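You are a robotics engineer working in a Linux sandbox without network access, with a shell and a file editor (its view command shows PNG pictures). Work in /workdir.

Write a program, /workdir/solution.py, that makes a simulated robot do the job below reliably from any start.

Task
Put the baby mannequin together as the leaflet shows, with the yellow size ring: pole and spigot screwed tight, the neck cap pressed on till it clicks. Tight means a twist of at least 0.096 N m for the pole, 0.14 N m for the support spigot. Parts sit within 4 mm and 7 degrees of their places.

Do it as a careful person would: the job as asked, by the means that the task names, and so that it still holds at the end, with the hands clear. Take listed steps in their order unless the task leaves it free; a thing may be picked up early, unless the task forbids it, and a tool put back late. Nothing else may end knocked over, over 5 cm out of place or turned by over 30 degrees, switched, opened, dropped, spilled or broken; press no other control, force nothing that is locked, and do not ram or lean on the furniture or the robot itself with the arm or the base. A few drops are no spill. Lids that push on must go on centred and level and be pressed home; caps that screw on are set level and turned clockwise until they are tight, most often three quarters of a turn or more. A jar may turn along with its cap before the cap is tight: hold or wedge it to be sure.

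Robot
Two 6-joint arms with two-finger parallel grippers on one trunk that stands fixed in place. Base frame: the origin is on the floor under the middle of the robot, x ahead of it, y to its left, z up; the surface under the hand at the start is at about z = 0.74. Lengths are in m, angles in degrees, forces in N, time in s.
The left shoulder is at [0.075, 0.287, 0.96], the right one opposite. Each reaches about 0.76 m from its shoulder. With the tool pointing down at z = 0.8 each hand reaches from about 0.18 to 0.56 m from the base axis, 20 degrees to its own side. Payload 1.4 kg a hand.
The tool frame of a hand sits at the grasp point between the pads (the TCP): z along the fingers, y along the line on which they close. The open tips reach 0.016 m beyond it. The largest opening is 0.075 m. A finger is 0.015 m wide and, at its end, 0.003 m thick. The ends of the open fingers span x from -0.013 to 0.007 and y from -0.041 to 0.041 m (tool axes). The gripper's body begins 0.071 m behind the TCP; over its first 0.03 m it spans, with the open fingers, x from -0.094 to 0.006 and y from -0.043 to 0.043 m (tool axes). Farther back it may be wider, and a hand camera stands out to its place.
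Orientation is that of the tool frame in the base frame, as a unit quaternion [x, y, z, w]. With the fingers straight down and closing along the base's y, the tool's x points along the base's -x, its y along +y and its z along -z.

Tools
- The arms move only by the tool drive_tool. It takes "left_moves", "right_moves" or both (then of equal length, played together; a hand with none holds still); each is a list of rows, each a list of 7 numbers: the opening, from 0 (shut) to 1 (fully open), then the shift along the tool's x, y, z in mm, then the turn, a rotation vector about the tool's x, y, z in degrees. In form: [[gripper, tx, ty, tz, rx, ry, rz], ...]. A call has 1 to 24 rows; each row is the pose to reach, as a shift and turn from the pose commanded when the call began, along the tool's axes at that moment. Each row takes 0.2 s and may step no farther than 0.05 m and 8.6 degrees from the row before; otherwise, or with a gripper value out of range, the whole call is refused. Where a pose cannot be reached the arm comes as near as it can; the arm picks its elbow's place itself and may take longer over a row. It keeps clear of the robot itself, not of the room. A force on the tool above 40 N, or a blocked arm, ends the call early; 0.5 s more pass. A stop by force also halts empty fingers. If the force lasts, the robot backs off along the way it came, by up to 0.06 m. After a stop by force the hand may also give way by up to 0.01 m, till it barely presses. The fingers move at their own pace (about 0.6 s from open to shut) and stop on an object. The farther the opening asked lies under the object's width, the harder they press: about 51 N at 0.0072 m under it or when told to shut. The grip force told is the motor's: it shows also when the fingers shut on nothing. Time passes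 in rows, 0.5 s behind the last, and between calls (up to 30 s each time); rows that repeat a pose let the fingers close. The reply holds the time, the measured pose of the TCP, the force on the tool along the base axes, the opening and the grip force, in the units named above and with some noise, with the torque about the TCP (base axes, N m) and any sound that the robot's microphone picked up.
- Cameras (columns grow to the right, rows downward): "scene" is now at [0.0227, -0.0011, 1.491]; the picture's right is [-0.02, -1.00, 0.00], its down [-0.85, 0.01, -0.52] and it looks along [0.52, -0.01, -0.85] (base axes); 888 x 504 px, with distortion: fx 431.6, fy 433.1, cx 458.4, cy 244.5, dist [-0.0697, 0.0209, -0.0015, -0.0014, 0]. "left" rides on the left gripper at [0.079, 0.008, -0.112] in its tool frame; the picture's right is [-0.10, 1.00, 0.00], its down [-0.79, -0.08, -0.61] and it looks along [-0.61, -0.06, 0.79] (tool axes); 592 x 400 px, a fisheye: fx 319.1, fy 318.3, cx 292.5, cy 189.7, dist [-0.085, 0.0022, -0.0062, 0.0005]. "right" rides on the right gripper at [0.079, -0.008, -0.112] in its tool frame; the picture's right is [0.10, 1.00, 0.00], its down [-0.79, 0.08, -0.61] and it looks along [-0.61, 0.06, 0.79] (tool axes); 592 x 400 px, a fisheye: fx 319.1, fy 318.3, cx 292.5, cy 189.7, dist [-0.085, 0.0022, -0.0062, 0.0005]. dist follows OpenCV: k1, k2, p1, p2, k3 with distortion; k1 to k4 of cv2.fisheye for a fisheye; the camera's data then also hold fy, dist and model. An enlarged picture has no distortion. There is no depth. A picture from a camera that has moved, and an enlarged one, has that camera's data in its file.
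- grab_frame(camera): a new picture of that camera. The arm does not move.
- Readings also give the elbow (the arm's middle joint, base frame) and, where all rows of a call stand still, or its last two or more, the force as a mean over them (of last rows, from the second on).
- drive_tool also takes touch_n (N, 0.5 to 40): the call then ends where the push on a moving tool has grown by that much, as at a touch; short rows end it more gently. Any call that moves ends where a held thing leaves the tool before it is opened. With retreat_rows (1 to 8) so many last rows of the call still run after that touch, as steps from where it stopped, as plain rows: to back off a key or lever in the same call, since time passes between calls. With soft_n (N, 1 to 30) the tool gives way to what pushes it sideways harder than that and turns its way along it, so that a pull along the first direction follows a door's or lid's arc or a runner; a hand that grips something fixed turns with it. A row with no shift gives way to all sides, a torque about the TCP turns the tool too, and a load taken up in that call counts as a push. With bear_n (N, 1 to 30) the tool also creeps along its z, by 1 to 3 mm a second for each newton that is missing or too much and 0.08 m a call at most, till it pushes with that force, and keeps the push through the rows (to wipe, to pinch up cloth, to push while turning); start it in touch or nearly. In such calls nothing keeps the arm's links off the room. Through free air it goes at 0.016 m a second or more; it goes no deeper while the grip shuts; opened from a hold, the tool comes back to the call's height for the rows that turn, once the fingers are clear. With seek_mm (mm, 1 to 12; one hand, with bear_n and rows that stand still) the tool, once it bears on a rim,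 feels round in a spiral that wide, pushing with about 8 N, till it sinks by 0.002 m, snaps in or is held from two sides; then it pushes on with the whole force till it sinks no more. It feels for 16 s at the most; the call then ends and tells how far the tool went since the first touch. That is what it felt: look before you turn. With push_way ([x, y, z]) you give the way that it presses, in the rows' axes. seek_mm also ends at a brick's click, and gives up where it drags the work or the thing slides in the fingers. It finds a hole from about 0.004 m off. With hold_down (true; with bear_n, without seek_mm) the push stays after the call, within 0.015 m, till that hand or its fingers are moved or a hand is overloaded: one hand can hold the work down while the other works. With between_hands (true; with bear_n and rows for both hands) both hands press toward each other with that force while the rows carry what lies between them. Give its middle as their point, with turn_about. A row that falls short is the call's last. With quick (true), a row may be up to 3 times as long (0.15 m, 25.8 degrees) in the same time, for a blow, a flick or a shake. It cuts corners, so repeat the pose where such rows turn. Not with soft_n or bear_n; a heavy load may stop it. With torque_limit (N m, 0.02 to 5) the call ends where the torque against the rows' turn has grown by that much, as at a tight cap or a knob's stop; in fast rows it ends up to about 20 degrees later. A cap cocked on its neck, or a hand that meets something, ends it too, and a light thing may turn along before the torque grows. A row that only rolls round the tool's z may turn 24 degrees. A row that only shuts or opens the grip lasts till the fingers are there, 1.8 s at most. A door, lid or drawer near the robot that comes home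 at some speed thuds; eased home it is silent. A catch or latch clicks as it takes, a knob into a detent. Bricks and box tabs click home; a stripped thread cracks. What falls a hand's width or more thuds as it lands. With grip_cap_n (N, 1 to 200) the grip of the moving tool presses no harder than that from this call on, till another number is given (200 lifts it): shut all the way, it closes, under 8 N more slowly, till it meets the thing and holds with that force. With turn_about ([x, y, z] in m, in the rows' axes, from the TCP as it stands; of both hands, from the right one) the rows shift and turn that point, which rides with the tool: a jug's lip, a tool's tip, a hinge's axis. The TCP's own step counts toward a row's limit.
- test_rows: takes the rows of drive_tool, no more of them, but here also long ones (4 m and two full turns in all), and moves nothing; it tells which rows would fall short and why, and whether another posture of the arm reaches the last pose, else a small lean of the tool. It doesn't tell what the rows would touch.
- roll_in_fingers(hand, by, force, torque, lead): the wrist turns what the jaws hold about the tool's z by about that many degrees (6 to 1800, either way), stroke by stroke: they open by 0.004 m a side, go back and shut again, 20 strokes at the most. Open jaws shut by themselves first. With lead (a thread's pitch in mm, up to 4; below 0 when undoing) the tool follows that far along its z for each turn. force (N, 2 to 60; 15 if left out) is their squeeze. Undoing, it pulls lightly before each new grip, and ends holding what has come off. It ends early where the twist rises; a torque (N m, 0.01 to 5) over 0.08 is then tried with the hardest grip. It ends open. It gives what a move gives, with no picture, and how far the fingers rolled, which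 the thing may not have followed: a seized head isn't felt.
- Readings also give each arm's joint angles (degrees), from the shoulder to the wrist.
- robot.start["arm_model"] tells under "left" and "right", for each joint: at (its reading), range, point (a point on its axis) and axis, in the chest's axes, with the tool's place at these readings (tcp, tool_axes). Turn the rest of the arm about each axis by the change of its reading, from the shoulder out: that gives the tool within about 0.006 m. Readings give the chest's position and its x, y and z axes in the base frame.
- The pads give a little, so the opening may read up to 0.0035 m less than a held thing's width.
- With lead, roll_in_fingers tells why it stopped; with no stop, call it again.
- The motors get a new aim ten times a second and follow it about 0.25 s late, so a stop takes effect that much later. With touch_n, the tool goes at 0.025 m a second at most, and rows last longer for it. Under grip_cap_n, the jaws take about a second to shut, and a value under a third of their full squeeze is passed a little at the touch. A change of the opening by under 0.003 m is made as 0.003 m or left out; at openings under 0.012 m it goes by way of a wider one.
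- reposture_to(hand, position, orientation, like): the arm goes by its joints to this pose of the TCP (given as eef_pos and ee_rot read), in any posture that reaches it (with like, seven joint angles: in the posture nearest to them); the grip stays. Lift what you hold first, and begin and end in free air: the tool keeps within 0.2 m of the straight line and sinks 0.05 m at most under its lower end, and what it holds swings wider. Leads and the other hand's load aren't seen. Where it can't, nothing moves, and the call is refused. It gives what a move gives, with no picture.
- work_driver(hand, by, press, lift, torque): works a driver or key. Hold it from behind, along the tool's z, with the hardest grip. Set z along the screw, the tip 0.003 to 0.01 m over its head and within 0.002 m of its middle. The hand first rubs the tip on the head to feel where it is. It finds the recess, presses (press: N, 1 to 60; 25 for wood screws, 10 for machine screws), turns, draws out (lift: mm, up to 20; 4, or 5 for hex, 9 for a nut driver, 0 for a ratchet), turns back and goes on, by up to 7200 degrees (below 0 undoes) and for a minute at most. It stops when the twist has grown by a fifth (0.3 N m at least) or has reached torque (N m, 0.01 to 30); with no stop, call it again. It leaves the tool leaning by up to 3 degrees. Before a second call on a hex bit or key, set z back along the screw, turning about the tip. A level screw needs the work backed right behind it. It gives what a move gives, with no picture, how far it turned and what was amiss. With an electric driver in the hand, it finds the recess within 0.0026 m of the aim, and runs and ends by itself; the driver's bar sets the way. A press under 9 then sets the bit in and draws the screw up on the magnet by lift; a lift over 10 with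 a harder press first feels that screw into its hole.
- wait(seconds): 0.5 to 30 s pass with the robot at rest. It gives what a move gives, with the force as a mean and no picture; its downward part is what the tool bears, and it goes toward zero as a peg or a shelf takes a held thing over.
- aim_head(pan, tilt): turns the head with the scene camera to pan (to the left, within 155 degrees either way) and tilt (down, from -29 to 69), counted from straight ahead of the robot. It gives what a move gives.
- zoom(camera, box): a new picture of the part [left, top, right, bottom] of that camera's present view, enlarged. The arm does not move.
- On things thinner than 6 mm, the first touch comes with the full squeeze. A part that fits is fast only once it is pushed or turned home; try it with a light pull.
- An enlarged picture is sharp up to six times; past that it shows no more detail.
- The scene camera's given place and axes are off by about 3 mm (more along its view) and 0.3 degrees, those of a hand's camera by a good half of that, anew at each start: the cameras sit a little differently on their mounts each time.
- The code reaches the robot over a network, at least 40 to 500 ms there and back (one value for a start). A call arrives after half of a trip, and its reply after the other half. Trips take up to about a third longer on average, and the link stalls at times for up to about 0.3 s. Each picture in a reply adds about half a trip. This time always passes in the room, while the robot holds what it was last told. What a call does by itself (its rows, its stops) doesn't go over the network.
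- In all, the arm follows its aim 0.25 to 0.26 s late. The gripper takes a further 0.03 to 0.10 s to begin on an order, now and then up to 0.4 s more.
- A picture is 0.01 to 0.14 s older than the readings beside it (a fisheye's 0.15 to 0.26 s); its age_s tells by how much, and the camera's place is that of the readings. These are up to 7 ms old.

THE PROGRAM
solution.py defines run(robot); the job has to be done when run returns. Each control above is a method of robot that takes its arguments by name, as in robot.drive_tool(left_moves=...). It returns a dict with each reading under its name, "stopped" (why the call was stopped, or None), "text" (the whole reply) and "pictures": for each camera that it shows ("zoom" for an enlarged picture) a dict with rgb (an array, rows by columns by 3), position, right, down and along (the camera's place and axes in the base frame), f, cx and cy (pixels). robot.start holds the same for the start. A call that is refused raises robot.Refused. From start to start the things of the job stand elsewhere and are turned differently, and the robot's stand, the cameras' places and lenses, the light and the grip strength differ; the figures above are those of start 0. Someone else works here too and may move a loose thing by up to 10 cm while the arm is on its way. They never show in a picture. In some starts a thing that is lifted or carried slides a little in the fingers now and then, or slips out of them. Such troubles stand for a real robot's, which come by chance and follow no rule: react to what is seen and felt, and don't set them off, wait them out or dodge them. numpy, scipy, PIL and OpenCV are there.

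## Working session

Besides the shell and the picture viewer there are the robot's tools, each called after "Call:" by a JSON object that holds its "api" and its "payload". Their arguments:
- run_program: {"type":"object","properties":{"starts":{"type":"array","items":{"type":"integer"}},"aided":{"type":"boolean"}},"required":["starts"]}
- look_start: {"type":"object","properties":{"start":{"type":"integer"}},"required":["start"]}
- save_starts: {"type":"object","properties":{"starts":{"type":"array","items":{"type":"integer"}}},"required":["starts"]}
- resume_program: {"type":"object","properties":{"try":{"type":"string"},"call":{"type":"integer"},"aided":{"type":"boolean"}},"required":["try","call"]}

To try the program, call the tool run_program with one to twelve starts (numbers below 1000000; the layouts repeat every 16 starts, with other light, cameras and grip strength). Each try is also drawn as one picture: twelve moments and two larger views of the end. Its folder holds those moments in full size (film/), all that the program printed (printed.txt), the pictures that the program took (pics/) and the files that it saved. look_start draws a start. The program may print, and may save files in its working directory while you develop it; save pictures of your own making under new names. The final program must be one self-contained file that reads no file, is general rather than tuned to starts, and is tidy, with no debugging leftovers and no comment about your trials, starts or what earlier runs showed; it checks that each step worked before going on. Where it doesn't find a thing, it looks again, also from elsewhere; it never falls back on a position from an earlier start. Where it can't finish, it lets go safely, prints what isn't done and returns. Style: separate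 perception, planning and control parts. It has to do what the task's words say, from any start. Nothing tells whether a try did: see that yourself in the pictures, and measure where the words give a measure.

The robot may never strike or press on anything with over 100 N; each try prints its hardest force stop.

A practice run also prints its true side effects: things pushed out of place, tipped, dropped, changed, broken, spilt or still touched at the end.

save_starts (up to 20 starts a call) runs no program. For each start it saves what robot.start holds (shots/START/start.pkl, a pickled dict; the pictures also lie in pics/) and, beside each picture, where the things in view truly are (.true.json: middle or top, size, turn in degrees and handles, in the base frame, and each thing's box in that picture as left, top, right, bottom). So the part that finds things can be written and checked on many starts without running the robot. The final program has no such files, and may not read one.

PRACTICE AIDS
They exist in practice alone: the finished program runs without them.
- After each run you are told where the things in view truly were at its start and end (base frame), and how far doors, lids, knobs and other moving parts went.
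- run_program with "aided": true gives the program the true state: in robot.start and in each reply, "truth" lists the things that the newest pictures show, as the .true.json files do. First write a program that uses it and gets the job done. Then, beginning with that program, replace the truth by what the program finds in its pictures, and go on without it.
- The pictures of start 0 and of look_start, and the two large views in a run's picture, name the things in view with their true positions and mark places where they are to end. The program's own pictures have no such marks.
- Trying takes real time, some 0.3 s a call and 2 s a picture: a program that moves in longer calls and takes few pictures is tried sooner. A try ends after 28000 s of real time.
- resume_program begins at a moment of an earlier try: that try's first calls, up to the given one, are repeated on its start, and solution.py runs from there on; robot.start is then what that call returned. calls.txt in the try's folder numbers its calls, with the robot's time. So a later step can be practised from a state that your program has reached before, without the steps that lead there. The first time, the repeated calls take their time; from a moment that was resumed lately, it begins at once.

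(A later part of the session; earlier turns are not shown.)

```bash
cd /workdir && cat src/47_cell.py src/50_room.py src/52_grasps.py src/53_joints.py src/55_plans.py
```

```text
# ======================================================================================
# Perception: keeping track of the hands and the things
# ======================================================================================

class Cell:
    """The robot, its cameras, and what is known about the things before it."""

    def __init__(self, robot):
        self.robot = robot
        self.hands = [Hand(name, robot.start) for name in HANDS]
        self.things = []
        self.head = None
        self.lenses = {name: View(picture) for name, picture in robot.start["pictures"].items()}

    def call(self, control, **arguments):
        reply = getattr(self.robot, control)(**arguments)
        for hand in self.hands:
            hand.read(reply)
        return reply

    def named(self, name):
        return [body for body in self.things if body.name == name]

    def other(self, hand):
        return self.hands[1 - self.hands.index(hand)]

    def view(self, hand=None, point=None, span=None):
        """A picture by a hand's camera or the head's; enlarged if a point and its span are given."""
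        camera = hand.name if hand else "scene"
        lens = self.lenses[camera]
        lens.T, lens.parent = (hand.mount, hand.tool) if hand else (np.eye(4), self.head)
        if point is None:
            picture = self.robot.grab_frame(camera=camera)["pictures"][camera]
        else:
            half = np.clip(span / 2 * lens.f[0] / norm(point - lens.eye()), 42, 150)
            half = half * (np.ones(2) if hand else lens.size / lens.size[1])
            middle = np.clip(lens.project(point), half, lens.size - half)
            frame = np.r_[middle - half, middle + half].astype(int).tolist()
            picture = self.robot.zoom(camera=camera, box=frame)["pictures"]["zoom"]
        view = View(picture, lens.T, lens.parent)
        view.screens = [body for h in self.hands for body in h.bodies()
                        if not (h is hand and (body is h.camera or body.name == "link"))]
        return view

    def observe(self, views, loose=(), hands=(), reach=5 * MM, marks=None, count=150):
        """Fits the loose things and the hands to the views; the marks stay where they are."""
        marks = [b for b in (self.things if marks is None else marks) if b not in loose]
        by_hand = [hand.prior() for hand in hands]
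        priors = by_hand + [Prior(body, body.spread) for body in loose]
        fit = Fit(views, list(loose) + marks, priors, self.things, reach, count)
        for hand, prior in zip(hands, by_hand):
            hand.learn(prior, fit.spread_of(hand.tool))
        for body in loose:
            body.spread = fit.spread_of(body) + np.diag(np.repeat([0.3 * MM, 0.3 * DEG], 3) ** 2)
        return fit

    def locate(self, hand):
        """Finds where a hand truly is from its camera's view of the things."""
        view = self.view(hand)
        marks = [b for b in self.things if b is not hand.load]
        reach = float(np.clip(2.5 * hand.doubt(), 4 * MM, 40 * MM))
        prior = hand.prior()
        fit = Fit([view], marks, [prior], self.things, reach, 60)
        fit = Fit([view], marks, [prior], self.things, 3 * MM, 100)
        share, amount = fit.support()
        if share < 0.55 or amount < 60:
            hand.tool.T = prior.T
            return False
        hand.learn(prior, fit.spread_of(hand.tool))
        return True

    def find_mount(self, hand):
        """Finds how the camera sits on the hand from its view of the fingers."""
        view = self.view(hand)
        view.screens = [hand.palm]
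        fit = Fit([view], hand.fingers, [Prior(view, np.repeat([1.7 * MM, 0.17 * DEG], 3))], (), 6 * MM, 200)
        if fit.support()[0] > 0.55:
            hand.mount = view.T
        return fit.support()[0] > 0.55

# ======================================================================================
# Planning: clearance and paths
# ======================================================================================

_CLOUDS = {}


def cloud(shape, spacing=2.5 * MM):
    if (shape, spacing) not in _CLOUDS:
        _CLOUDS[shape, spacing] = shape.surface(int(shape.areas.sum() / spacing ** 2))[0]
    return _CLOUDS[shape, spacing]


def cover_balls(shape, T):
    """Balls that cover a shape's surface, in the frame where it has the pose T."""
    spacing = np.sqrt(shape.areas.sum() / 160)
    points = apply(T, cloud(shape, spacing))
    return np.c_[points, np.full(len(points), 0.3 * spacing)]


class Room:
    """What one arm has to keep clear of: the table, the things, the other arm and the stand."""
    FAR = 0.04
    BACK_X = 0.82
    STAND = np.array([0.16, 0.92])

    def __init__(self, hand, bodies, other=None):
        self.hand, self.other = hand, other
        points = [apply(b.world(), cloud(b.shape)) for b in bodies] + [np.zeros((1, 3))]
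        self.tree = cKDTree(np.concatenate(points), balanced_tree=False)

    def gaps(self, actual, on_tool):
        """For each posture, the least gap to the table, and that to anything else."""
        centres, radii = self.hand.balls(actual, on_tool)
        x, y, z = np.moveaxis(centres, -1, 0)
        gaps = np.full(x.shape, self.FAR)
        for chosen in (radii < 0.015, radii >= 0.015):
            reach = self.FAR + radii[chosen].max()
            gaps[..., chosen] = self.tree.query(centres[..., chosen, :], distance_upper_bound=reach)[0]
        gaps = np.minimum(gaps, np.minimum(self.BACK_X - x, np.maximum(x - self.STAND[0], z - self.STAND[1])))
        gaps = (np.minimum(gaps, np.hypot(x, y) - 0.12) - radii).min(-1)
        if self.other is not None:
            big = radii > 0.008
            distance = norm(centres[..., big, None, :] - self.other[:, :3]) - radii[big, None] - self.other[:, 3]
            gaps = np.minimum(gaps, distance.min((-1, -2)))
        return (z - radii).min(-1) - TABLE_Z, np.minimum(gaps, self.FAR)

    def gap(self, actual, on_tool):
        return np.minimum(*self.gaps(actual, on_tool))

    def route(self, start, goal, on_tool, upright=None, wanted=0.02):
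        """True postures from start to goal that keep the wanted gap; upright is a tool axis."""
        hand, random = self.hand, np.random.default_rng(0)
        A, B = hand.base() @ hand.linkage.forward(np.array([start, goal]))
        ends = self.gap(np.array([start, goal]), on_tool) - 1.5 * MM

        def passable(a, b, wanted):
            way = np.linspace(a, b, int(self._length(a, b) / 0.012) + 2)
            need = np.minimum(wanted, np.minimum(ends[0] + 0.15 * self._length(way, start),
                                                 ends[1] + 0.15 * self._length(way, goal)))
            if upright is not None:
                rise = (hand.linkage.forward(way)[:, 2, :3] @ upright)
                if rise.min() < min(rise[0], rise[-1], np.cos(12 * DEG)) - 0.01:
                    return False
            return all((self.gap(way[k::3], on_tool) >= need[k::3]).all() for k in range(min(3, len(way))))

        if passable(start, goal, wanted):
            return [goal]
        nodes = np.array([start, goal])
        for count, share in ((400, 1.0), (1200, 0.7), (2500, 0.45)):
            nodes = np.r_[nodes, self._stations(A, B, count, upright is None, random, on_tool, share * wanted)]
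            lengths = self._length(nodes[:, None], nodes) + 0.04
            checked = set()
            for _ in range(250):
                before = dijkstra(lengths, indices=0, return_predecessors=True)[1]
                if before[1] < 0:
                    break
                path = [1]
                while path[-1]:
                    path.append(before[path[-1]])
                for a, b in zip(path, path[1:]):
                    if (a, b) not in checked and not passable(nodes[a], nodes[b], share * wanted):
                        lengths[a, b] = lengths[b, a] = np.inf
                        break
                    checked.add((a, b))
                else:
                    return list(nodes[path[-2::-1]])
        raise Trouble("found no free way for the arm")

    @staticmethod
    def _length(a, b):
        return norm((a - b) * (0.5, 0.5, 0.45, 0.25, 0.2, 0.15))

    def _stations(self, A, B, count, may_tip, random, on_tool, wanted):
        """Free postures scattered about the way between two poses."""
        t = random.uniform(-0.3, 1.3, count).clip(0, 1)
        near = random.choice([0.25, 0.6, 1.0], count)[:, None]
        R = A[:3, :3] @ Rotation.from_rotvec(t[:, None] * rotvec(A[:3, :3].T @ B[:3, :3])).as_matrix()
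        turns = random.normal(0, 0.4, (count, 3)) * near * (may_tip, may_tip, 1)
        p = A[:3, 3] + t[:, None] * (B - A)[:3, 3]
        p += near * random.uniform((-0.2, -0.15, -0.08), (0.08, 0.15, 0.3), (count, 3))
        actual = self.hand.rough(poses(Rotation.from_rotvec(turns).as_matrix() @ R, p))
        actual = actual[self.hand.margin(actual) > 3 * DEG][:count // 4]
        return actual[self.gap(actual, on_tool) > wanted] if len(actual) else actual

# ======================================================================================
# Planning: how the parts can lie and be held
# ======================================================================================

def spins(count):
    return poses(rotations(UP, np.arange(count) * 2 * np.pi / count), np.zeros(3))


class Grasps:
    """Tool poses in a part's frame, each with its width and cost, and the part's symmetry."""
    SPARE = 10 * MM
    BACKS = np.array([0, 0.015, 0.045])

    def __init__(self, name, symmetry, rows):
        tree = cKDTree(cloud(SHAPES[name]))

        def fits(T, width, _):
            tool = tool_balls(width + self.SPARE)
            centres = apply(T, tool[:, :3] - self.BACKS[:, None, None] * UP)
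            return (tree.query(centres, distance_upper_bound=0.04)[0] - tool[:, 3]).min() > MM

        self.T, self.width, self.cost = (np.array(column) for column in zip(*[r for r in rows if fits(*r)]))
        self.opening = np.minimum(self.width + self.SPARE, OPEN)
        self.spins = spins(symmetry)


def grasp(azimuth, tilt, point, beyond, width, cost, sideways=False, at=np.eye(4)):
    """The fingers lean so about a point of the part, and end so far below it or beside it (mm)."""
    R = leaning(azimuth * DEG, tilt * DEG)
    way = (np.sign(tilt) * heading(azimuth * DEG) if sideways else -UP) @ R
    depth = ((FINGER[-3:, 1:3] * way[0] + FINGER[-3:, :1] * way[2]).max() + way[0] - beyond) / way[2]
    T = at @ pose(R, np.array(point) * MM) @ shift((MM, 0, -np.clip(depth, 3, 14) * MM))
    return T, width * MM, cost


def round_grasps(width, height, beyond, tilts, azimuths=(0,)):
    return [grasp(azimuth, tilt, (0, 0, height), beyond, width, (tilt / 60) ** 2)
            for azimuth in azimuths for tilt in tilts]


def rod_grasps(width, height):
    return round_grasps(width, height + 2, 12, (0, 15, 30)) + [
        grasp(0, tilt, (0, 0, height), beyond, width, ((size - 45) / 60) ** 2 + cost, True)
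        for size in (45, 52, 60, 70, 80, 90, 100, 110, 120, 135) for tilt in (size, -size)
        for beyond, cost in ((width / 2 - 2, 0), (4, 1))]


def tenon_grasps(z):
    return [grasp(azimuth, tilt, (0, 0, z + 13), 9.5, width, (tilt / 70) ** 2)
            for azimuth, width in ((0, 28), (90, 50)) for tilt in range(-60, 61, 5)]


def limb_grasps():
    rows = []
    for z in (-10, -40, -70):
        x, a, b = (np.interp(z, LIMB[:, 3], column) for column in LIMB[:, :3].T)
        at = pose(rot(EY * -15 * DEG), (x * MM, 0, z * MM))
        rows += [grasp(roll, tilt, (0, 0, 0), 9, 2 * np.hypot(a * np.sin(roll * DEG), b * np.cos(roll * DEG)),
                       ((size - 90) / 70) ** 2, True, at)
                 for roll in range(0, 360, 20) for size in range(50, 131, 20) for tilt in (size, -size)]
    return rows


GRASPS = {name: Grasps(name, symmetry, rows) for name, symmetry, rows in (
    ("foot", 24, round_grasps(23.6, 19, 7, range(-30, 46, 15))),
    ("cover", 24, round_grasps(54, 7, 5.5, (-45, -30, -15, 0, 15, 30, 38, 45))),
    ("yellow", 24, round_grasps(34, 11, 7.5, (-45, -30, -15, 0, 15, 30, 38, 45))),
    ("pole", 24, rod_grasps(18, 36)),
    ("spigot", 24, rod_grasps(20, 36)),
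    ("hip", 2, tenon_grasps(110.3)),
    ("waist", 2, tenon_grasps(70.3)),
    ("chest", 2, round_grasps(29.8, 127, 9, range(-60, 66, 5), range(0, 180, 15))),
    ("arm", 1, limb_grasps()),
    ("neck", 24, round_grasps(54, 22, 11, range(-60, 66, 5))),
    ("cap", 24, round_grasps(24, 21, 8.5, range(-60, 66, 5))))}


def resting(shape, down):
    """The pose in which a shape lies on the table with this side down, its middle over the origin."""
    R = rot(swing(down, -UP)) if down[2] < 0.999 else rot(EX * np.pi)
    middle = R @ shape.centre
    return pose(R, (-middle[0], -middle[1], TABLE_Z - (shape.corners @ R[2]).min()))


def lying(shape, roll):
    """The same for a long shape that lies on its side, rolled so far."""
    downs = [heading(roll) * np.cos(a) + UP * np.sin(a) for a in np.arange(-35, 36) * DEG]
    weight = np.average(shape.middles, 0, shape.areas)
    return resting(shape, min(downs, key=lambda down: ((shape.corners - weight) @ down).max()))


RESTS = {name: [resting(SHAPES[name], -UP)] for name in SHAPES}
RESTS.update({name: [lying(SHAPES[name], 0)] for name in ("pole", "spigot")})
RESTS["arm"] = [lying(SHAPES["arm"], roll * DEG) for roll in range(0, 360, 30)]

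# ======================================================================================
# Planning: how the parts go together
# ======================================================================================

class Joint:
    """A part goes straight down onto its host: heights in mm, in the host's frame.

    mouth is where the two first meet, lip the height of that spot on the part, seat the height
    of the part's origin when it is home, and bite how deep it must be to count as entered.
    """

    def __init__(self, host, mouth, seat, bite, within, lip=0.0, ways=0, force=4.0, aside=0.0, hook=(0, 0)):
        self.host, self.ways, self.force = host, ways, force
        self.tilt, self.offset = hook[0] * DEG, hook[1] * MM
        self.bite, self.within = bite * MM, within * MM
        self.lip = np.array([0, 0, lip]) * MM
        self.seat = shift(np.array([aside, 0, seat]) * MM)
        self.travel = (mouth - seat - lip) * MM

    def seats(self):
        """Every pose, in the host's frame, in which the part is home."""
        return poses(rotations(UP, np.arange(0, 360, 180 if self.ways else 15) * DEG), np.zeros(3)) @ self.seat


JOINTS = {
    "cover": Joint("foot", 22, 10, 4, 0.5, hook=(9, 1.8)),
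    "pole": Joint("foot", 33, 27, 3, 0.4, force=2.5, hook=(9, 0.8)),
    "yellow": Joint("pole", 55, 0, 4, 0.5, force=1.5, hook=(10, 1.8)),
    "spigot": Joint("pole", 66, 60, 3, 0.4, force=2.5, hook=(9, 0.8)),
    "hip": Joint("spigot", 54, -20, 7, 0.8, lip=40),
    "waist": Joint("hip", 134.3, 110.3, 7, 0.8, ways=2),
    "chest": Joint("waist", 94.3, 70.3, 7, 0.8, ways=2),
    "arm": Joint("chest", 85, 54, 3, 0.3, ways=2, aside=76.3, force=2),
    "neck": Joint("chest", 137, 115.3, 6.5, 0.7),
    "cap": Joint("neck", 43, 34, 2.5, 0.4),
}

# ======================================================================================
# Planning: which hand takes a part, how, and by which stops and hand-overs
# ======================================================================================

class Site:
    """A place of a part, and what it costs each hand to hold the part there by each grasp."""

    def __init__(self, rooms, grasps, T, rise, extra=0.0):
        self.rooms, self.grasps, self.T, self.rise = rooms, grasps, T, rise
        self.tools = T @ grasps.spins @ grasps.T[:, None]
        self.costs = np.full((2, *self.tools.shape[:2]), np.inf)
        self.checked = np.zeros(self.costs.shape[:2], bool)
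        up = self.tools[..., 2, :]
        fingers = up[..., :3] @ FINGER_BALLS[:, :3].T - FINGER_BALLS[:, 3] - up[..., 1:2] * FINGER_BALLS[:, 1]
        fingers -= np.abs(up[..., 1:2]) * (grasps.opening[:, None, None] / 2 + FINGER_BALLS[:, 1])
        palm = up[..., :3] @ PALM_BALLS[:, :3].T - PALM_BALLS[:, 3]
        clear = np.minimum(fingers.min(-1), palm.min(-1) - 3 * MM) + up[..., 3] > TABLE_Z + 0.5 * MM
        for costs, room in zip(self.costs, rooms):
            margin = room.hand.margin(room.hand.rough(self.stations(self.tools[clear]))).min(-1)
            costs[clear] = np.where(margin > 2 * DEG, 4 * np.exp(-margin / (6 * DEG)), np.inf)
        self.costs += (grasps.cost / 2 + extra)[:, None]

    def stations(self, tools):
        """The poses that a hand passes here: at the grasp, backed off, and raised."""
        backed = [tools @ shift(UP * -back) for back in Grasps.BACKS]
        return np.stack(backed + [shift(UP * self.rise) @ tools], -3)

    def check(self, h, g):
        """Adds the cost of coming near other things."""
        usable, room = np.isfinite(self.costs[h, g]), self.rooms[h]
        actual = room.hand.rough(self.stations(self.tools[g, usable]))
        gaps = room.gaps(actual, tool_balls(self.grasps.opening[g]))[1].min(-1)
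        self.costs[h, g, usable] += np.where(gaps > 1.5 * MM, 4 * np.exp(-gaps.clip(0) / (4 * MM)), np.inf)
        self.checked[h, g] = True

    def spin(self, h, g):
        return self.grasps.spins[self.costs[h, g].argmin()]


class Hold:
    """A hand and its grasp: the tool's pose in the part's frame."""

    def __init__(self, hand, T, width):
        self.hand, self.T, self.width = hand, T, width


class Plan:
    """The holds by which a part goes from where it is to the goal: its seat, or a stop on the table."""

    def __init__(self, cost, holds=(), goal=None, final=False):
        self.cost, self.holds, self.goal, self.final = cost, holds, goal, final


def tools_gap(A, B, opening):
    """The gap between two tools at these poses, the second also on its way there."""
    tool = tool_balls(opening)
    first, second = apply(A, tool[:, :3]), apply(B, tool[:, :3] - Grasps.BACKS[:, None, None] * UP)
    return (norm(first[:, None, None] - second) - tool[:, 3, None, None] - tool[:, 3]).min()


class Planner:
    STOP_COST = 3.5

    def __init__(self, cell):
        self.cell = cell

    def room(self, hand, without=(), extra=(), alone=False):
        """The obstacles for a hand; alone leaves out the other arm."""
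        other = self.cell.other(hand)
        bodies = [b for b in self.cell.things if hand.tool not in b.chain() and b not in without]
        centres, radii = other.balls(other.actual(), tool_balls(other.width))
        return Room(hand, bodies + list(extra), None if alone else np.c_[centres, radii])

    def rooms(self, without=(), extra=()):
        return [self.room(hand, without, extra, True) for hand in self.cell.hands]

    def free_spots(self, body, count=6):
        """Places on the table, near both hands, with room round them for this part."""
        grid = np.mgrid[0.37:0.6:0.01, -0.4:0.4:0.01].reshape(2, -1).T
        points = np.concatenate([apply(b.world(), cloud(b.shape, 6 * MM)) for b in self.cell.things if b is not body])
        spare = np.minimum(cKDTree(points[:, :2]).query(grid)[0], grid[:, 0] - 0.33) - body.shape.radius
        worth = np.where(spare > 0.008, np.minimum(spare, 0.06) - 0.15 * norm(grid - (0.4, 0)), -np.inf)
        spots = []
        while len(spots) < count and np.isfinite(worth.max()):
            spots.append(grid[worth.argmax()])
            worth[norm(grid - spots[-1]) < 0.09] = -np.inf
        return spots

    def stops(self, body, rooms):
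        """Sites on the table where the part can be put down to be taken anew."""
        grasps, rest = GRASPS[body.name], RESTS[body.name][0]
        turns = spins(1 if rest[2, 2] > 0.9 and len(grasps.spins) > 2 else 12)
        return [Site(rooms, grasps, shift((*spot, MM)) @ yaw @ rest, 0.04)
                for spot in self.free_spots(body) for yaw in turns]

    def plan(self, body, goals, rise):
        """The cheapest way to bring a part to one of the goal poses, as far as its first stop."""
        rooms, grasps = self.rooms([body]), GRASPS[body.name]
        source = Site(rooms, grasps, body.world(), 0.04)
        far = np.abs(grasps.T[:, 2, 3] + 0.01) / 0.025 if body.name == "arm" else 0
        ends = [Site(rooms, grasps, T, rise, far) for T in goals]
        plan = self.chain(source, [], ends, body.name == "arm")
        if plan.cost > self.STOP_COST + 1.5 and body.name != "arm":
            plan = self.chain(source, self.stops(body, rooms), ends, False)
        return plan

    def chain(self, source, stops, ends, may_pass):
        """Searches a graph of sites and holds; clearance is checked only where the best chain passes."""
        sites, grasps = [source, *stops, *ends], source.grasps
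        n, count = len(sites), len(grasps.T)
        graph = np.full((n + 2 * count, n + 2 * count), np.inf)
        if may_pass:
            apart = norm(grasps.T[:, None, :3, 3] - grasps.T[:, :3, 3]) > 0.05
            facing = grasps.T[:, :3, 2] @ grasps.T[:, :3, 2].T
            passes = np.where(apart & (facing < 0), self.STOP_COST + facing + grasps.cost[:, None] + grasps.cost, np.inf)
            graph[n:n + count, n + count:] = graph[n + count:, n:n + count] = passes

        def enter(s):
            costs = sites[s].costs.min(-1).ravel() + 1e-3
            graph[n:, s] = costs + self.STOP_COST * (s <= len(stops))
            graph[s, n:] = costs if s <= len(stops) else np.inf

        def sound(a, b):
            if min(a, b) >= n:
                first, second = (a - n) % count, (b - n) % count
                if tools_gap(grasps.T[first], grasps.T[second], OPEN) < 0.012:
                    graph[a, b] = np.inf
                return np.isfinite(graph[a, b])
            site, way = sites[min(a, b)], divmod(max(a, b) - n, count)
            if site.checked[way]:
                return True
            site.check(*way)
            enter(min(a, b))
            return False

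        for s in range(n):
            enter(s)
        while True:
            totals, before = dijkstra(graph, indices=0, return_predecessors=True)
            path = [n - len(ends) + totals[n - len(ends):n].argmin()]
            if not np.isfinite(totals[path[0]]):
                return Plan(np.inf)
            while path[0]:
                path.insert(0, before[path[0]])
            if all([sound(a, b) for a, b in zip(path, path[1:])]):
                break
        ways = [divmod(node - n, count) for node in itertools.takewhile(lambda node: node >= n, path[1:])]
        site, spin = sites[path[len(ways) + 1]], source.spin(*ways[0])
        holds = [Hold(self.cell.hands[h], spin @ grasps.T[g], grasps.width[g]) for h, g in ways]
        return Plan(totals[path[-1]], holds, site.T @ site.spin(*ways[-1]) @ inv(spin), site in ends)

    def opening(self, hold, body):
        """The opening that leaves the fingers the most room on both of their sides."""
        room, tool = self.room(hold.hand, [body], alone=True), body.world() @ hold.T
        actual = hold.hand.rough(np.array([tool @ shift(UP * -back) for back in Grasps.BACKS]))

        def worth(opening):
            table, things = room.gaps(actual, tool_balls(opening))
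            return min(table.min() + 5 * MM, things.min(), (opening - hold.width) / 2) + opening / 100

        return max(np.minimum(hold.width + np.array([10, 14, 18, 24]) * MM, OPEN), key=worth)

    def meeting(self, body, hold):
        """A pose of the part in free air where it can pass from the hand that has it to this hold."""
        giver, random = self.cell.other(hold.hand), np.random.default_rng(0)
        places = poses(Rotation.random(20000, random).as_matrix(),
                       random.uniform((0.3, -0.25, 0.92), (0.5, 0.25, 1.15), (20000, 3)))
        tools = [(giver, inv(body.T)), (hold.hand, hold.T), (hold.hand, hold.T @ shift(UP * -0.07)),
                 (giver, inv(body.T) @ shift(UP * -0.07))]
        margins = np.min([hand.margin(hand.rough(places @ T)) for hand, T in tools], 0)
        rooms, best = dict(zip(self.cell.hands, self.rooms([body]))), (0, None)
        for i in np.argsort(-margins)[:min(150, (margins > 5 * DEG).sum())]:
            postures = [(hand, hand.rough(places[i] @ T)) for hand, T in tools]
            gap = min(rooms[hand].gap(q, tool_balls(OPEN)) for hand, q in postures)
            (a, r), (b, s) = (hand.balls(q, PALM_BALLS) for hand, q in postures[:2])
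            gap = min(gap, (norm(a[:, None] - b) - r[:, None] - s).min())
            best = max(best, (min(gap / 0.04, margins[i] / (25 * DEG)), places[i]), key=lambda b: b[0])
        if best[0] < 0.2:
            raise Trouble(f"found no place to hand the {body.name} over")
        return best[1]

    def strokes(self, point):
        """The hand and the first and last azimuth of the widest turn about an upright axis."""
        best = (0, None, 0, 0)
        for hand in self.cell.hands:
            radial = point - hand.base()[:3, 3]
            azimuths = np.arctan2(radial[1], radial[0]) + np.arange(-120, 121, 5) * DEG
            tools = poses(leaning(azimuths, 0 * azimuths), point)
            margin = np.minimum(*(hand.margin(hand.rough(shift(UP * up) @ tools)) for up in (0, 0.04)))
            edges = np.flatnonzero(np.diff(np.r_[0, margin > 5 * DEG, 0])).reshape(-1, 2)
            for a, b in edges:
                worth = (b - a) + np.median(margin[a:b]) / DEG / 4
                best = max(best, (worth, hand, azimuths[b - 1], azimuths[a]), key=lambda b: b[0])
        return best[1:]
```

```bash
cd /workdir && cat src/60_motion.py src/65_insert.py src/70_skills.py
```

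```text
# ======================================================================================
# Control: moving the arms
# ======================================================================================

class Drive:
    """Moves one arm, making up for the friction and the softness of its joints."""
    STIFFNESS = np.array([80, 80, 80, 10, 10, 10.0])
    PLAY = np.array([0.35, 1.4, 1.0, 1.35, 1.0, 1.05]) * DEG
    TAP = np.array([0.75, 1.8, 1.55, 1.7, 1.25, 1.2]) * DEG

    def __init__(self, cell, hand):
        self.cell, self.hand = cell, hand
        self.aim, self.drift, self.grip = hand.q.copy(), np.zeros(6), 1.0
        self.taps, self.play = np.array([self.TAP, self.TAP]), self.PLAY.copy()
        self.record = []

    def rows(self, rows, **options):
        return self.cell.call("drive_tool", **{self.hand.name + "_moves": rows}, **options)

    def sag(self, q):
        return self.drift - self.hand.load_torque(q) / self.STIFFNESS

    def command(self, postures, **options):
        """Sends the motors through these postures, one a row."""
        postures = np.clip(postures, self.hand.linkage.low, self.hand.linkage.high)
        marks = [self.aim]
        for q in postures:
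            step = twist(inv(self.hand.told(marks[-1])) @ self.hand.told(q))
            count = int(max(norm(step[:3]) / 0.046, norm(step[3:]) / (8 * DEG))) + 1
            marks += list(np.linspace(marks[-1], q, count + 1)[1:])
        for i in range(1, len(marks), 24):
            back = inv(self.hand.told(self.aim))
            steps = [twist(back @ self.hand.told(q)) for q in marks[i:i + 24]]
            reply = self.rows([[self.grip, *(s[:3] / MM).tolist(), *(s[3:] / DEG).tolist()] for s in steps],
                              **options)
            self.aim = marks[i:i + 24][-1]
            if reply["stopped"]:
                self.aim = self.hand.q + self.sag(self.hand.q)
                break
        return reply

    def led(self, marks):
        """The aims that take the joints through these postures, each led by its friction."""
        lead, leads = np.zeros(6), []
        for step in np.diff(marks, axis=0):
            lead = np.clip(lead + step / (0.15 * DEG), -1, 1)
            leads.append(lead * self.play)
        return np.array([q + self.sag(q) for q in marks[1:]]) + leads, leads[-1]

    def follow(self, postures, pace=0.03, free=True, **options):
        """Moves through read postures by so much a row."""
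        marks = [self.hand.q]
        for q in postures:
            step = twist(inv(self.hand.told(marks[-1])) @ self.hand.told(q))
            size = max(norm(step[:3]), 0.22 * norm(step[3:]), 0.15 * np.abs(q - marks[-1]).max())
            marks += list(np.linspace(marks[-1], q, int(size / pace) + 2)[1:])
        aims, lead = self.led(np.array(marks))
        reply = self.command([*aims, aims[-1], aims[-1], aims[-1] - lead], **options)
        if not reply["stopped"] and free:
            miss = np.clip(marks[-1] - self.hand.q, -0.8 * DEG, 0.8 * DEG)
            self.play = np.clip(self.play + 0.3 * miss * lead / self.play, 0.5 * self.PLAY, 1.7 * self.PLAY)
            self.record.append((marks[-1], lead / self.play, marks[-1] - self.hand.q, marks[-1] - marks[-2], self.hand.load and self.hand.load.name))
        return reply

    def straight(self, T, pace, start=None):
        start = self.hand.tool.T if start is None else start
        step = twist(inv(start) @ T)
        count = int(max(norm(step[:3]), 0.22 * norm(step[3:])) / pace) + 1
        return [self.hand.solve(blend(start, T, t)) for t in np.arange(1, count + 1) / count]

    def line(self, T, pace=0.01, **options):
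        """Moves the tool straight to a true pose."""
        return self.follow(self.straight(T, pace), 1.5 * pace, **options)

    def reach(self, T, point=(0, 0, 0), within=2.5 * MM, pace=0.01, **options):
        """Moves straight to a true pose, and once more where this point ends too far off."""
        for _ in range(2):
            reply = self.line(T, pace, **options)
            if reply["stopped"] or norm(apply(T, point) - apply(self.hand.tool.T, point)) < within:
                break
        return reply

    def tap(self, wanted):
        """Moves the joints by small angles with one short pulse, and learns how hard that takes."""
        before, joints = self.hand.q, np.arange(6)
        way = np.sign(wanted) * (np.abs(wanted) > 0.03 * DEG)
        side = (way > 0).astype(int)
        size = self.taps[side, joints] + np.minimum(np.abs(wanted), 0.8 * DEG) / 0.6
        rest = before + self.sag(before)
        self.command([rest + way * size, rest + wanted.clip(-0.3 * DEG, 0.3 * DEG) * np.abs(way)])
        went = (self.hand.q - before) * way
        seen = np.where(went > 0.07 * DEG, size - went / 0.6, np.maximum(size, self.taps[side, joints] + 0.15 * DEG))
        self.taps[side, joints] += np.abs(way) * 0.75 * (seen - self.taps[side, joints])
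        self.taps = self.taps.clip(0.4 * self.TAP, 1.7 * self.TAP)

    def trim(self, T, point=(0, 0, 0), within=1.0 * MM, tries=8):
        """Taps the joints till this point of the tool is near its place in the true pose."""
        for _ in range(tries):
            miss = apply(T, point) - apply(self.hand.tool.T, point)
            askew = rotvec(T[:3, :3] @ self.hand.tool.T[:3, :3].T)
            if norm(miss) < within and norm(askew) < 1.2 * DEG:
                return True
            A = self.hand.jacobian(point) / np.repeat([0.3 * MM, 0.5 * DEG], 3)[:, None]
            b = np.r_[miss / (0.3 * MM), askew / (0.5 * DEG)]
            self.tap(np.linalg.solve(A.T @ A + np.diag((np.array([1, 0.6, 0.6, 2, 2, 2]) * DEG / 4) ** -2), A.T @ b))
        return False

    def landing(self, point, mouth):
        """Lowered by the shoulder alone: the turn to the mouth's level, the miss there, its slopes."""
        J = self.hand.jacobian(point)[:3]
        gap = mouth - apply(self.hand.tool.T, point)
        slant = J[:2, 1] / J[2, 1]
        return gap[2] / J[2, 1], gap[:2] - slant * gap[2], J[:2] - np.outer(slant, J[2])

    def steer(self, point, mouth, within=0.25 * MM, tries=10):
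        """Taps the finer joints till the shoulder's arc would take the point to the mouth."""
        ease = np.array([0.2, 0, 0.05, 1, 1, 0.5])
        for _ in range(tries):
            _, miss, A = self.landing(point, mouth)
            if norm(miss) < within or norm(miss) > 10 * MM:
                return norm(miss) < within
            self.tap(ease * (A.T @ np.linalg.solve((A * ease) @ A.T, miss)))
        return False

    def force_aim(self, point, force):
        """What to add to the motors' aim so that this point of the tool pushes with a force."""
        return self.hand.jacobian(point)[:3].T @ force / self.STIFFNESS

    def lower(self, point, mouth, depth, force=4.0):
        """Lowers the point by the shoulder alone, till it is so deep in the mouth or bears on it."""
        q, level = self.hand.q, mouth[2] - depth
        extra = self.force_aim(point, -force * UP)
        rest = q + self.sag(q) + np.clip(extra / 2, -0.55 * self.play, 0.55 * self.play)
        rest[1] = (q + self.sag(q))[1] + self.play[1]
        travel, done = self.landing(point, mouth)[0], -0.5 * DEG
        for share in (0.3, 0.65, 1.0):
            goal = travel + share * max(extra[1], 1.2 * DEG)
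            steps = np.linspace(done, goal, int(abs(goal - done) / (0.2 * DEG)) + 2)[1:]
            self.command([rest + np.eye(6)[1] * s for s in [*steps, goal]])
            done = goal
            if apply(self.hand.tool.T, point)[2] < level:
                return True
        return False

    def push(self, point, force, path=(), sway=np.zeros(3), pace=1.2 * MM):
        """Pushes with a force while heading through true poses, swaying by a force meanwhile."""
        q, start, marks = self.hand.q, self.hand.tool.T, []
        extra = self.force_aim(point, force)
        for T in path:
            marks += self.straight(T, pace, start)
            start = T
        if marks:
            aims = self.led(np.array([q, *marks]))[0]
        else:
            aims = np.tile(q + self.sag(q) + np.eye(6)[1] * np.sign(extra[1]) * self.play[1],
                           (int(norm(force) / 2) + 2, 1))
        rows = np.arange(1, len(aims) + 1)[:, None]
        aims = aims + extra * np.minimum(2 * rows / norm(force), 1) + self.force_aim(point, sway) * np.sin(rows * np.pi / 3)
        rest = aims[-1] - self.force_aim(point, sway) * np.sin(len(aims) * np.pi / 3)
        return self.command([*aims, rest])

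    def sync(self):
        """Makes the motors' aim known again, in free air."""
        T = self.hand.told(self.hand.q)
        self.aim = self.hand.q.copy()
        return self.cell.call("reposture_to", hand=self.hand.name, position=T[:3, 3].tolist(),
                              orientation=Rotation.from_matrix(T[:3, :3]).as_quat().tolist(),
                              like=np.insert(self.aim / DEG, 2, 0).tolist())

    def relax(self):
        return self.command([self.hand.q + self.sag(self.hand.q)] * 2)

    def set_grip(self, opening, **options):
        self.grip = float(np.clip(opening / OPEN, 0, 1))
        return self.rows([[self.grip, 0, 0, 0, 0, 0, 0]], **options)


class Insertion:
    """Brings the part in a hand down onto its host, till it has this pose in the host's frame."""
    HOVER = 7 * MM

    def __init__(self, skills, hand, host, seat):
        self.cell, self.hand, self.drive = skills.cell, hand, skills.drives[hand]
        self.body, self.host, self.joint = hand.load, host, JOINTS[hand.load.name]
        self.seat = seat
        if not self.joint.ways:
            turned = inv(host.world()) @ self.body.world()
            self.seat = pose(rot(swing(turned[:3, 2], UP)) @ turned[:3, :3], seat[:3, 3])
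        self.outward = unit((host.world() - hand.base())[:3, 3] * (1, 1, 0))
        self.low_side = -self.outward
        self.across = np.cross(UP, self.low_side)

    def lip(self):
        return apply(self.body.T, self.joint.lip)

    def mouth(self):
        return apply(self.host.world() @ self.seat, self.joint.lip) + UP * self.joint.travel

    def gap(self):
        return apply(self.hand.tool.T, self.lip()) - self.mouth()

    def tool(self, gap, tilt=0.0):
        """The tool's pose with the part's lip so far from the mouth, dipping on the low side."""
        R = rot(self.across * tilt) @ (self.host.world() @ self.seat)[:3, :3]
        return pose(R, self.mouth() + gap) @ shift(-self.joint.lip) @ inv(self.body.T)

    def look(self, reach=2.5 * MM):
        cell, body, hand = self.cell, self.body, self.hand
        point = apply(body.world(), self.joint.lip)
        views = [cell.view(hand), cell.view(hand, point, 0.1 if body.name == 'arm' else max(0.08, 2 * body.shape.radius))]
        if reach > 3 * MM or body.name == 'arm':
            views.append(cell.view(None, point, 0.1 if body.name == 'arm' else 3 * body.shape.radius + 0.06))
        before = body.T.copy()
        loose = [body, self.host.chain()[-1]] + [b for b in cell.named("cover") if b.parent and b is not body]
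        fit = cell.observe(views, loose, [hand], reach)
        note("  look", [round(fit.support(b, v)[0], 2) for b in (body, self.host) for v in views], "in hand", twist(inv(before) @ body.T) * 1e3)
        picture("work_" + body.name, views, fit)

    def report(self, what):
        gap = self.gap() / MM
        note("  " + what, np.array([gap @ self.low_side, gap @ self.across, gap[2]]), self.hand.force, self.cell.robot.n, truth(self.cell, self.body))

    def entered(self):
        return self.gap()[2] < -self.joint.bite

    def hover(self, aim):
        """Holds the part over its mouth, so that lowering it by the shoulder lands it at the aim."""
        drive, joint = self.drive, self.joint
        J = self.hand.jacobian(self.lip())[:3, 1]
        drive.reach(self.tool(aim + J / J[2] * self.HOVER, joint.tilt), self.lip(), 3 * MM)
        for _ in range(3):
            self.look()
            self.report("hover")
            if norm(drive.landing(self.lip(), self.mouth() + aim)[1]) < 1.4 * joint.within:
                break
            drive.steer(self.lip(), self.mouth() + aim, joint.within)

    def hook(self):
        """Draws the tilted part over the rim till its low side catches and it sinks."""
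        for pull in (1.5, 2.5, 3.5, 4.5):
            gap = self.gap()
            if self.entered() or gap @ self.low_side < -2.5 * MM:
                break
            path = [self.tool(gap - self.low_side * 2.5 * MM - UP * 1.5 * MM, self.joint.tilt)]
            self.drive.push(self.lip(), -pull * self.low_side - 1.5 * UP, path, 2 * self.across, 0.5 * MM)
            self.report("drawn")

    def stir(self):
        for way in (self.across, self.outward):
            if not self.entered():
                self.drive.push(self.lip(), -2 * UP, [self.tool(self.gap() - UP * 4 * MM)], 3 * way, 0.4 * MM)
                self.report("stirred")

    def withdraw(self):
        gap = self.gap()
        self.drive.reach(shift(UP * (0.012 - gap[2])) @ self.hand.tool.T, self.lip(), 4 * MM, 0.004, free=False)

    def attempt(self, aside):
        joint = self.joint
        aim = self.low_side * joint.offset + aside
        self.hover(aim)
        self.drive.lower(self.lip(), self.mouth() + aim, joint.bite, 3.0)
        self.report("lowered")
        if joint.tilt:
            self.hook()
        else:
            self.stir()
        return self.entered()

    def settle(self):
        """Rights the part and pushes it down to its seat."""
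        joint, gap = self.joint, self.gap()
        path = [self.tool(gap * (1, 1, 0) + UP * max(gap[2] - 3 * MM, -joint.travel))] if joint.tilt else []
        self.drive.push(self.lip(), -0.5 * UP, path + [self.tool(-UP * (joint.travel + MM))], pace=2.5 * MM)
        self.report(f"slid of {joint.travel / MM:.1f}")
        if self.gap()[2] > 3 * MM - joint.travel:
            self.drive.push(self.lip(), -joint.force * UP, [self.tool(-UP * joint.travel)], pace=2.5 * MM)
            self.report(f"pushed of {joint.travel / MM:.1f}")
        self.drive.relax()

    def run(self):
        self.look(5 * MM)
        for aside in (0, 1, -1):
            if self.attempt(self.across * aside * MM):
                return self.settle()
            self.withdraw()
        raise Trouble(f"the {self.body.name} does not go on")

# ======================================================================================
# Control: skills
# ======================================================================================

class Skills:
    PARKED = np.array([-62, 4, 96, 78, 90, 0]) * DEG
    LOOKOUTS = np.array([(10, 9, 91, 80, 94, -65), (26, 12, 82, 62, 76, -31), (17, 10, 89, 79, 90, 2),
                         (15, 23, 67, 80, 95, 34)]) * DEG

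    def __init__(self, robot):
        self.cell = Cell(robot)
        self.planner = Planner(self.cell)
        self.drives = {hand: Drive(self.cell, hand) for hand in self.cell.hands}

    def travel_to(self, hand, actual, pace=0.03):
        on_tool, upright = tool_balls(hand.width), None
        if hand.load:
            on_tool = np.r_[on_tool, cover_balls(hand.load.shape, hand.load.T)]
            upright = hand.load.T[:3, 2] if hand.load.shape.radius > 0.085 else None
        way = self.planner.room(hand).route(hand.actual(), actual, on_tool, upright)
        reply = self.drives[hand].follow([q - hand.bias(q - hand.bias(q)) for q in way], pace)
        if reply["stopped"]:
            raise Trouble(f"the {hand.name} arm was stopped on its way: {reply['stopped']}")

    def travel(self, hand, T):
        self.travel_to(hand, hand.solve(T) + hand.bias(hand.solve(T)), 0.02 if hand.load else 0.03)

    def park(self, hand):
        if np.abs(hand.q - self.PARKED).max() > 8 * DEG:
            self.travel_to(hand, self.PARKED + hand.bias(self.PARKED))

    def calibrate(self, hand):
        """Looks at the things from several postures, to learn how the arm truly stands."""
        mounted = False
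        for q in self.LOOKOUTS:
            self.travel_to(hand, q + hand.bias(q))
            mounted = mounted or self.cell.find_mount(hand)
            note("locate", hand.name, mounted, self.cell.locate(hand), hand.doubt() / MM)
        self.park(hand)

    def grip(self, hold, body):
        """Closes the fingers on a part, and takes it that the part now moves with them."""
        hand, drive = hold.hand, self.drives[hold.hand]
        T = body.world() @ hold.T
        drive.trim(T, within=1.2 * MM)
        note("  after trim", twist(inv(T) @ hand.tool.T) * 1e3)
        drive.set_grip(0, grip_cap_n=200)
        note("  width", hand.width / MM, hold.width / MM, hand.squeeze)
        body.join(hand.tool)
        body.T = shift(-EY * apply(body.T, hold.T[:3, 3])[1]) @ body.T
        body.spread = np.diag(np.repeat([1.5 * MM, 2 * DEG], 3) ** 2)
        hand.load = body

    def pick(self, hold, body):
        cell, hand, drive = self.cell, hold.hand, self.drives[hold.hand]
        self.park(cell.other(hand))
        drive.grip = self.planner.opening(hold, body) / OPEN
        self.travel(hand, body.world() @ hold.T @ shift(UP * -Grasps.BACKS[-1]))
        for back in (0.018, 0):
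            views = [cell.view(hand), cell.view(None, body.middle(), 3 * body.shape.radius)]
            fit = cell.observe(views, [body], [hand])
            note("  pick look", np.round(fit.support(body), 2), np.round(fit.support(), 2), truth(cell, body))
            drive.line(body.world() @ hold.T @ shift(UP * -back))
        self.grip(hold, body)
        drive.line(shift(UP * 0.04) @ hand.tool.T)

    def release(self, hand, parent=None):
        body, drive = hand.load, self.drives[hand]
        opening = self.planner.opening(Hold(hand, inv(body.T), hand.width + 2 * MM), body)
        body.join(parent)
        hand.load = None
        drive.set_grip(opening)
        drive.line(hand.tool.T @ shift(UP * -Grasps.BACKS[-1]))

    def put_down(self, hand, goal):
        cell, body, drive = self.cell, hand.load, self.drives[hand]
        self.travel(hand, shift(UP * 0.04) @ goal @ inv(body.T))
        cell.observe([cell.view(hand), cell.view(None, body.middle(), 3 * body.shape.radius + 0.06)], [body], [hand])
        drive.reach(shift(UP * 4 * MM) @ goal @ inv(body.T))
        drive.push(apply(body.T, body.shape.centre), -1.5 * UP, [shift(-UP * 2 * MM) @ goal @ inv(body.T)])
        drive.relax()
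        note("  put down", twist(inv(goal) @ body.world()) * 1e3)
        self.release(hand)
        body.spread = np.diag(np.repeat([4 * MM, 5 * DEG], 3) ** 2)
        fit = cell.observe([cell.view(hand), cell.view(None, body.middle(), 3 * body.shape.radius + 0.06)], [body], [hand], 8 * MM)
        note("  lies", fit.support(body), truth(cell, body))

    def hand_over(self, hold, body):
        cell, taker, giver = self.cell, hold.hand, self.cell.other(hold.hand)
        self.travel(giver, self.planner.meeting(body, hold) @ inv(body.T))
        self.drives[taker].grip = 1.0
        self.travel(taker, body.world() @ hold.T @ shift(UP * -0.07))
        for back in (0.03, 0):
            views = [cell.view(taker), cell.view(giver), cell.view(None, body.middle(), 0.3)]
            fit = cell.observe(views, [body], cell.hands)
            note("  pass look", [round(fit.support(body, v)[0], 2) for v in views], truth(cell, body))
            picture("pass", views, fit)
            reply = self.drives[taker].line(body.world() @ hold.T @ shift(UP * -back))
            note("  ", says(reply))
        self.grip(hold, body)
        giver.load = None
        self.drives[giver].set_grip(OPEN)
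        self.drives[giver].line(giver.tool.T @ shift(UP * -0.07))
        self.park(giver)

    def fetch(self, body, goals, rise):
        """Takes a part so that it can go to one of the goal poses; gives the hand and that pose."""
        for _ in range(4):
            plan = self.planner.plan(body, goals, rise)
            note("plan", body.name, plan.cost, [(h.hand.name, np.round((body.world() @ h.T)[:3, 2], 2)) for h in plan.holds], plan.final)
            if not plan.holds:
                break
            self.pick(plan.holds[0], body)
            for hold in plan.holds[1:]:
                self.hand_over(hold, body)
            if plan.final:
                return plan.holds[-1].hand, plan.goal
            self.put_down(plan.holds[-1].hand, plan.goal)
        raise Trouble(f"found no way to take the {body.name}")

    def stroke(self, hand, axis, angles, force, **options):
        """Turns the tool about an upright axis through these angles, bearing down meanwhile."""
        drive, T = self.drives[hand], hand.tool.T
        postures = np.array([hand.solve(turn(UP * a, axis) @ T) for a in angles])
        bearing = [hand.linkage.jacobian(q)[2] * -force / drive.STIFFNESS for q in postures[1:]]
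        aims = drive.led(postures)[0] + bearing
        return drive.command([*aims, aims[-1]], **options)[hand.name + "_torque"][2]

    def screw(self, body, height, needed):
        cell, foot = self.cell, self.cell.named("foot")[0]
        hand, first, last = self.planner.strokes(apply(body.world(), (0, 0, height)))
        note("screw with", hand.name, first / DEG, last / DEG)
        drive, opening, level = self.drives[hand], 0.042, apply(body.world(), (0, 0, height))[2]

        def tool(azimuth, rise=0.0):
            return pose(leaning(azimuth, 0), (*foot.world()[:2, 3], level + rise))

        self.park(cell.other(hand))
        drive.grip = opening / OPEN
        self.travel(hand, tool(first, 0.05))
        cell.observe([cell.view(hand), cell.view(hand, body.middle(), 0.1)], [foot], [hand], 4 * MM)
        drive.line(tool(first))
        free = []
        for count in range(14):
            cell.observe([cell.view(hand)], [foot], [hand], 3 * MM)
            drive.trim(tool(first, hand.tool.T[2, 3] - level), within=1.5 * MM, tries=3)
            drive.set_grip(0, grip_cap_n=200)
            twists = []
            for _ in range(4):
                angles = np.linspace(0, (last - first) / 4, int((first - last) / (28 * DEG)) + 2)
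                twists.append(self.stroke(hand, foot.world()[:3, 3], angles, 4.0))
                if free and twists[-1] - np.median(free) > needed and len(twists) > 1 and twists[-2] - np.median(free) > needed:
                    break
            note("  stroke", count, np.array(twists), hand.width / MM, hand.squeeze, truth(cell, body), truth(cell, foot))
            tight = len(free) and min(twists[-2:]) - np.median(free) > needed
            free += twists
            drive.relax()
            drive.set_grip(opening)
            if tight:
                break
            now = first + wrap(yaw_of(hand.tool.T) + np.pi - first + np.pi - 0.3) - np.pi + 0.3
            drive.follow([hand.solve(tool(a)) for a in np.linspace(now, first, 20)], 0.04)
        drive.line(shift(UP * 0.045) @ hand.tool.T)

    def mount(self, body, seats=None):
        joint = JOINTS[body.name]
        host = self.cell.named(joint.host)[0]
        seats = joint.seats()[:1] if seats is None else seats
        rise = joint.travel + (0.075 if body.name == "hip" else 0.02)
        hand, goal = self.fetch(body, host.world() @ seats, rise)
        seat = inv(host.world()) @ goal
        self.travel(hand, shift(UP * rise) @ goal @ inv(body.T))
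        Insertion(self, hand, host, seat).run()
        if body.name == "cap":
            for force in (10, 20, 28):
                reply = self.drives[hand].push(apply(body.T, joint.lip), -force * UP)
                note("  press", force, hand.force, says(reply), truth(self.cell, body))
            self.drives[hand].relax()
        self.release(hand, host)
        body.T = pose(rot(UP * yaw_of(body.T if not joint.ways else seat)), seat[:3, 3])
        fit = self.cell.observe([self.cell.view(hand), self.cell.view(None, body.middle(), 0.3)], host.chain()[-1:], [hand])
        note("  released", fit.support(body), truth(self.cell, body), truth(self.cell, host))
```

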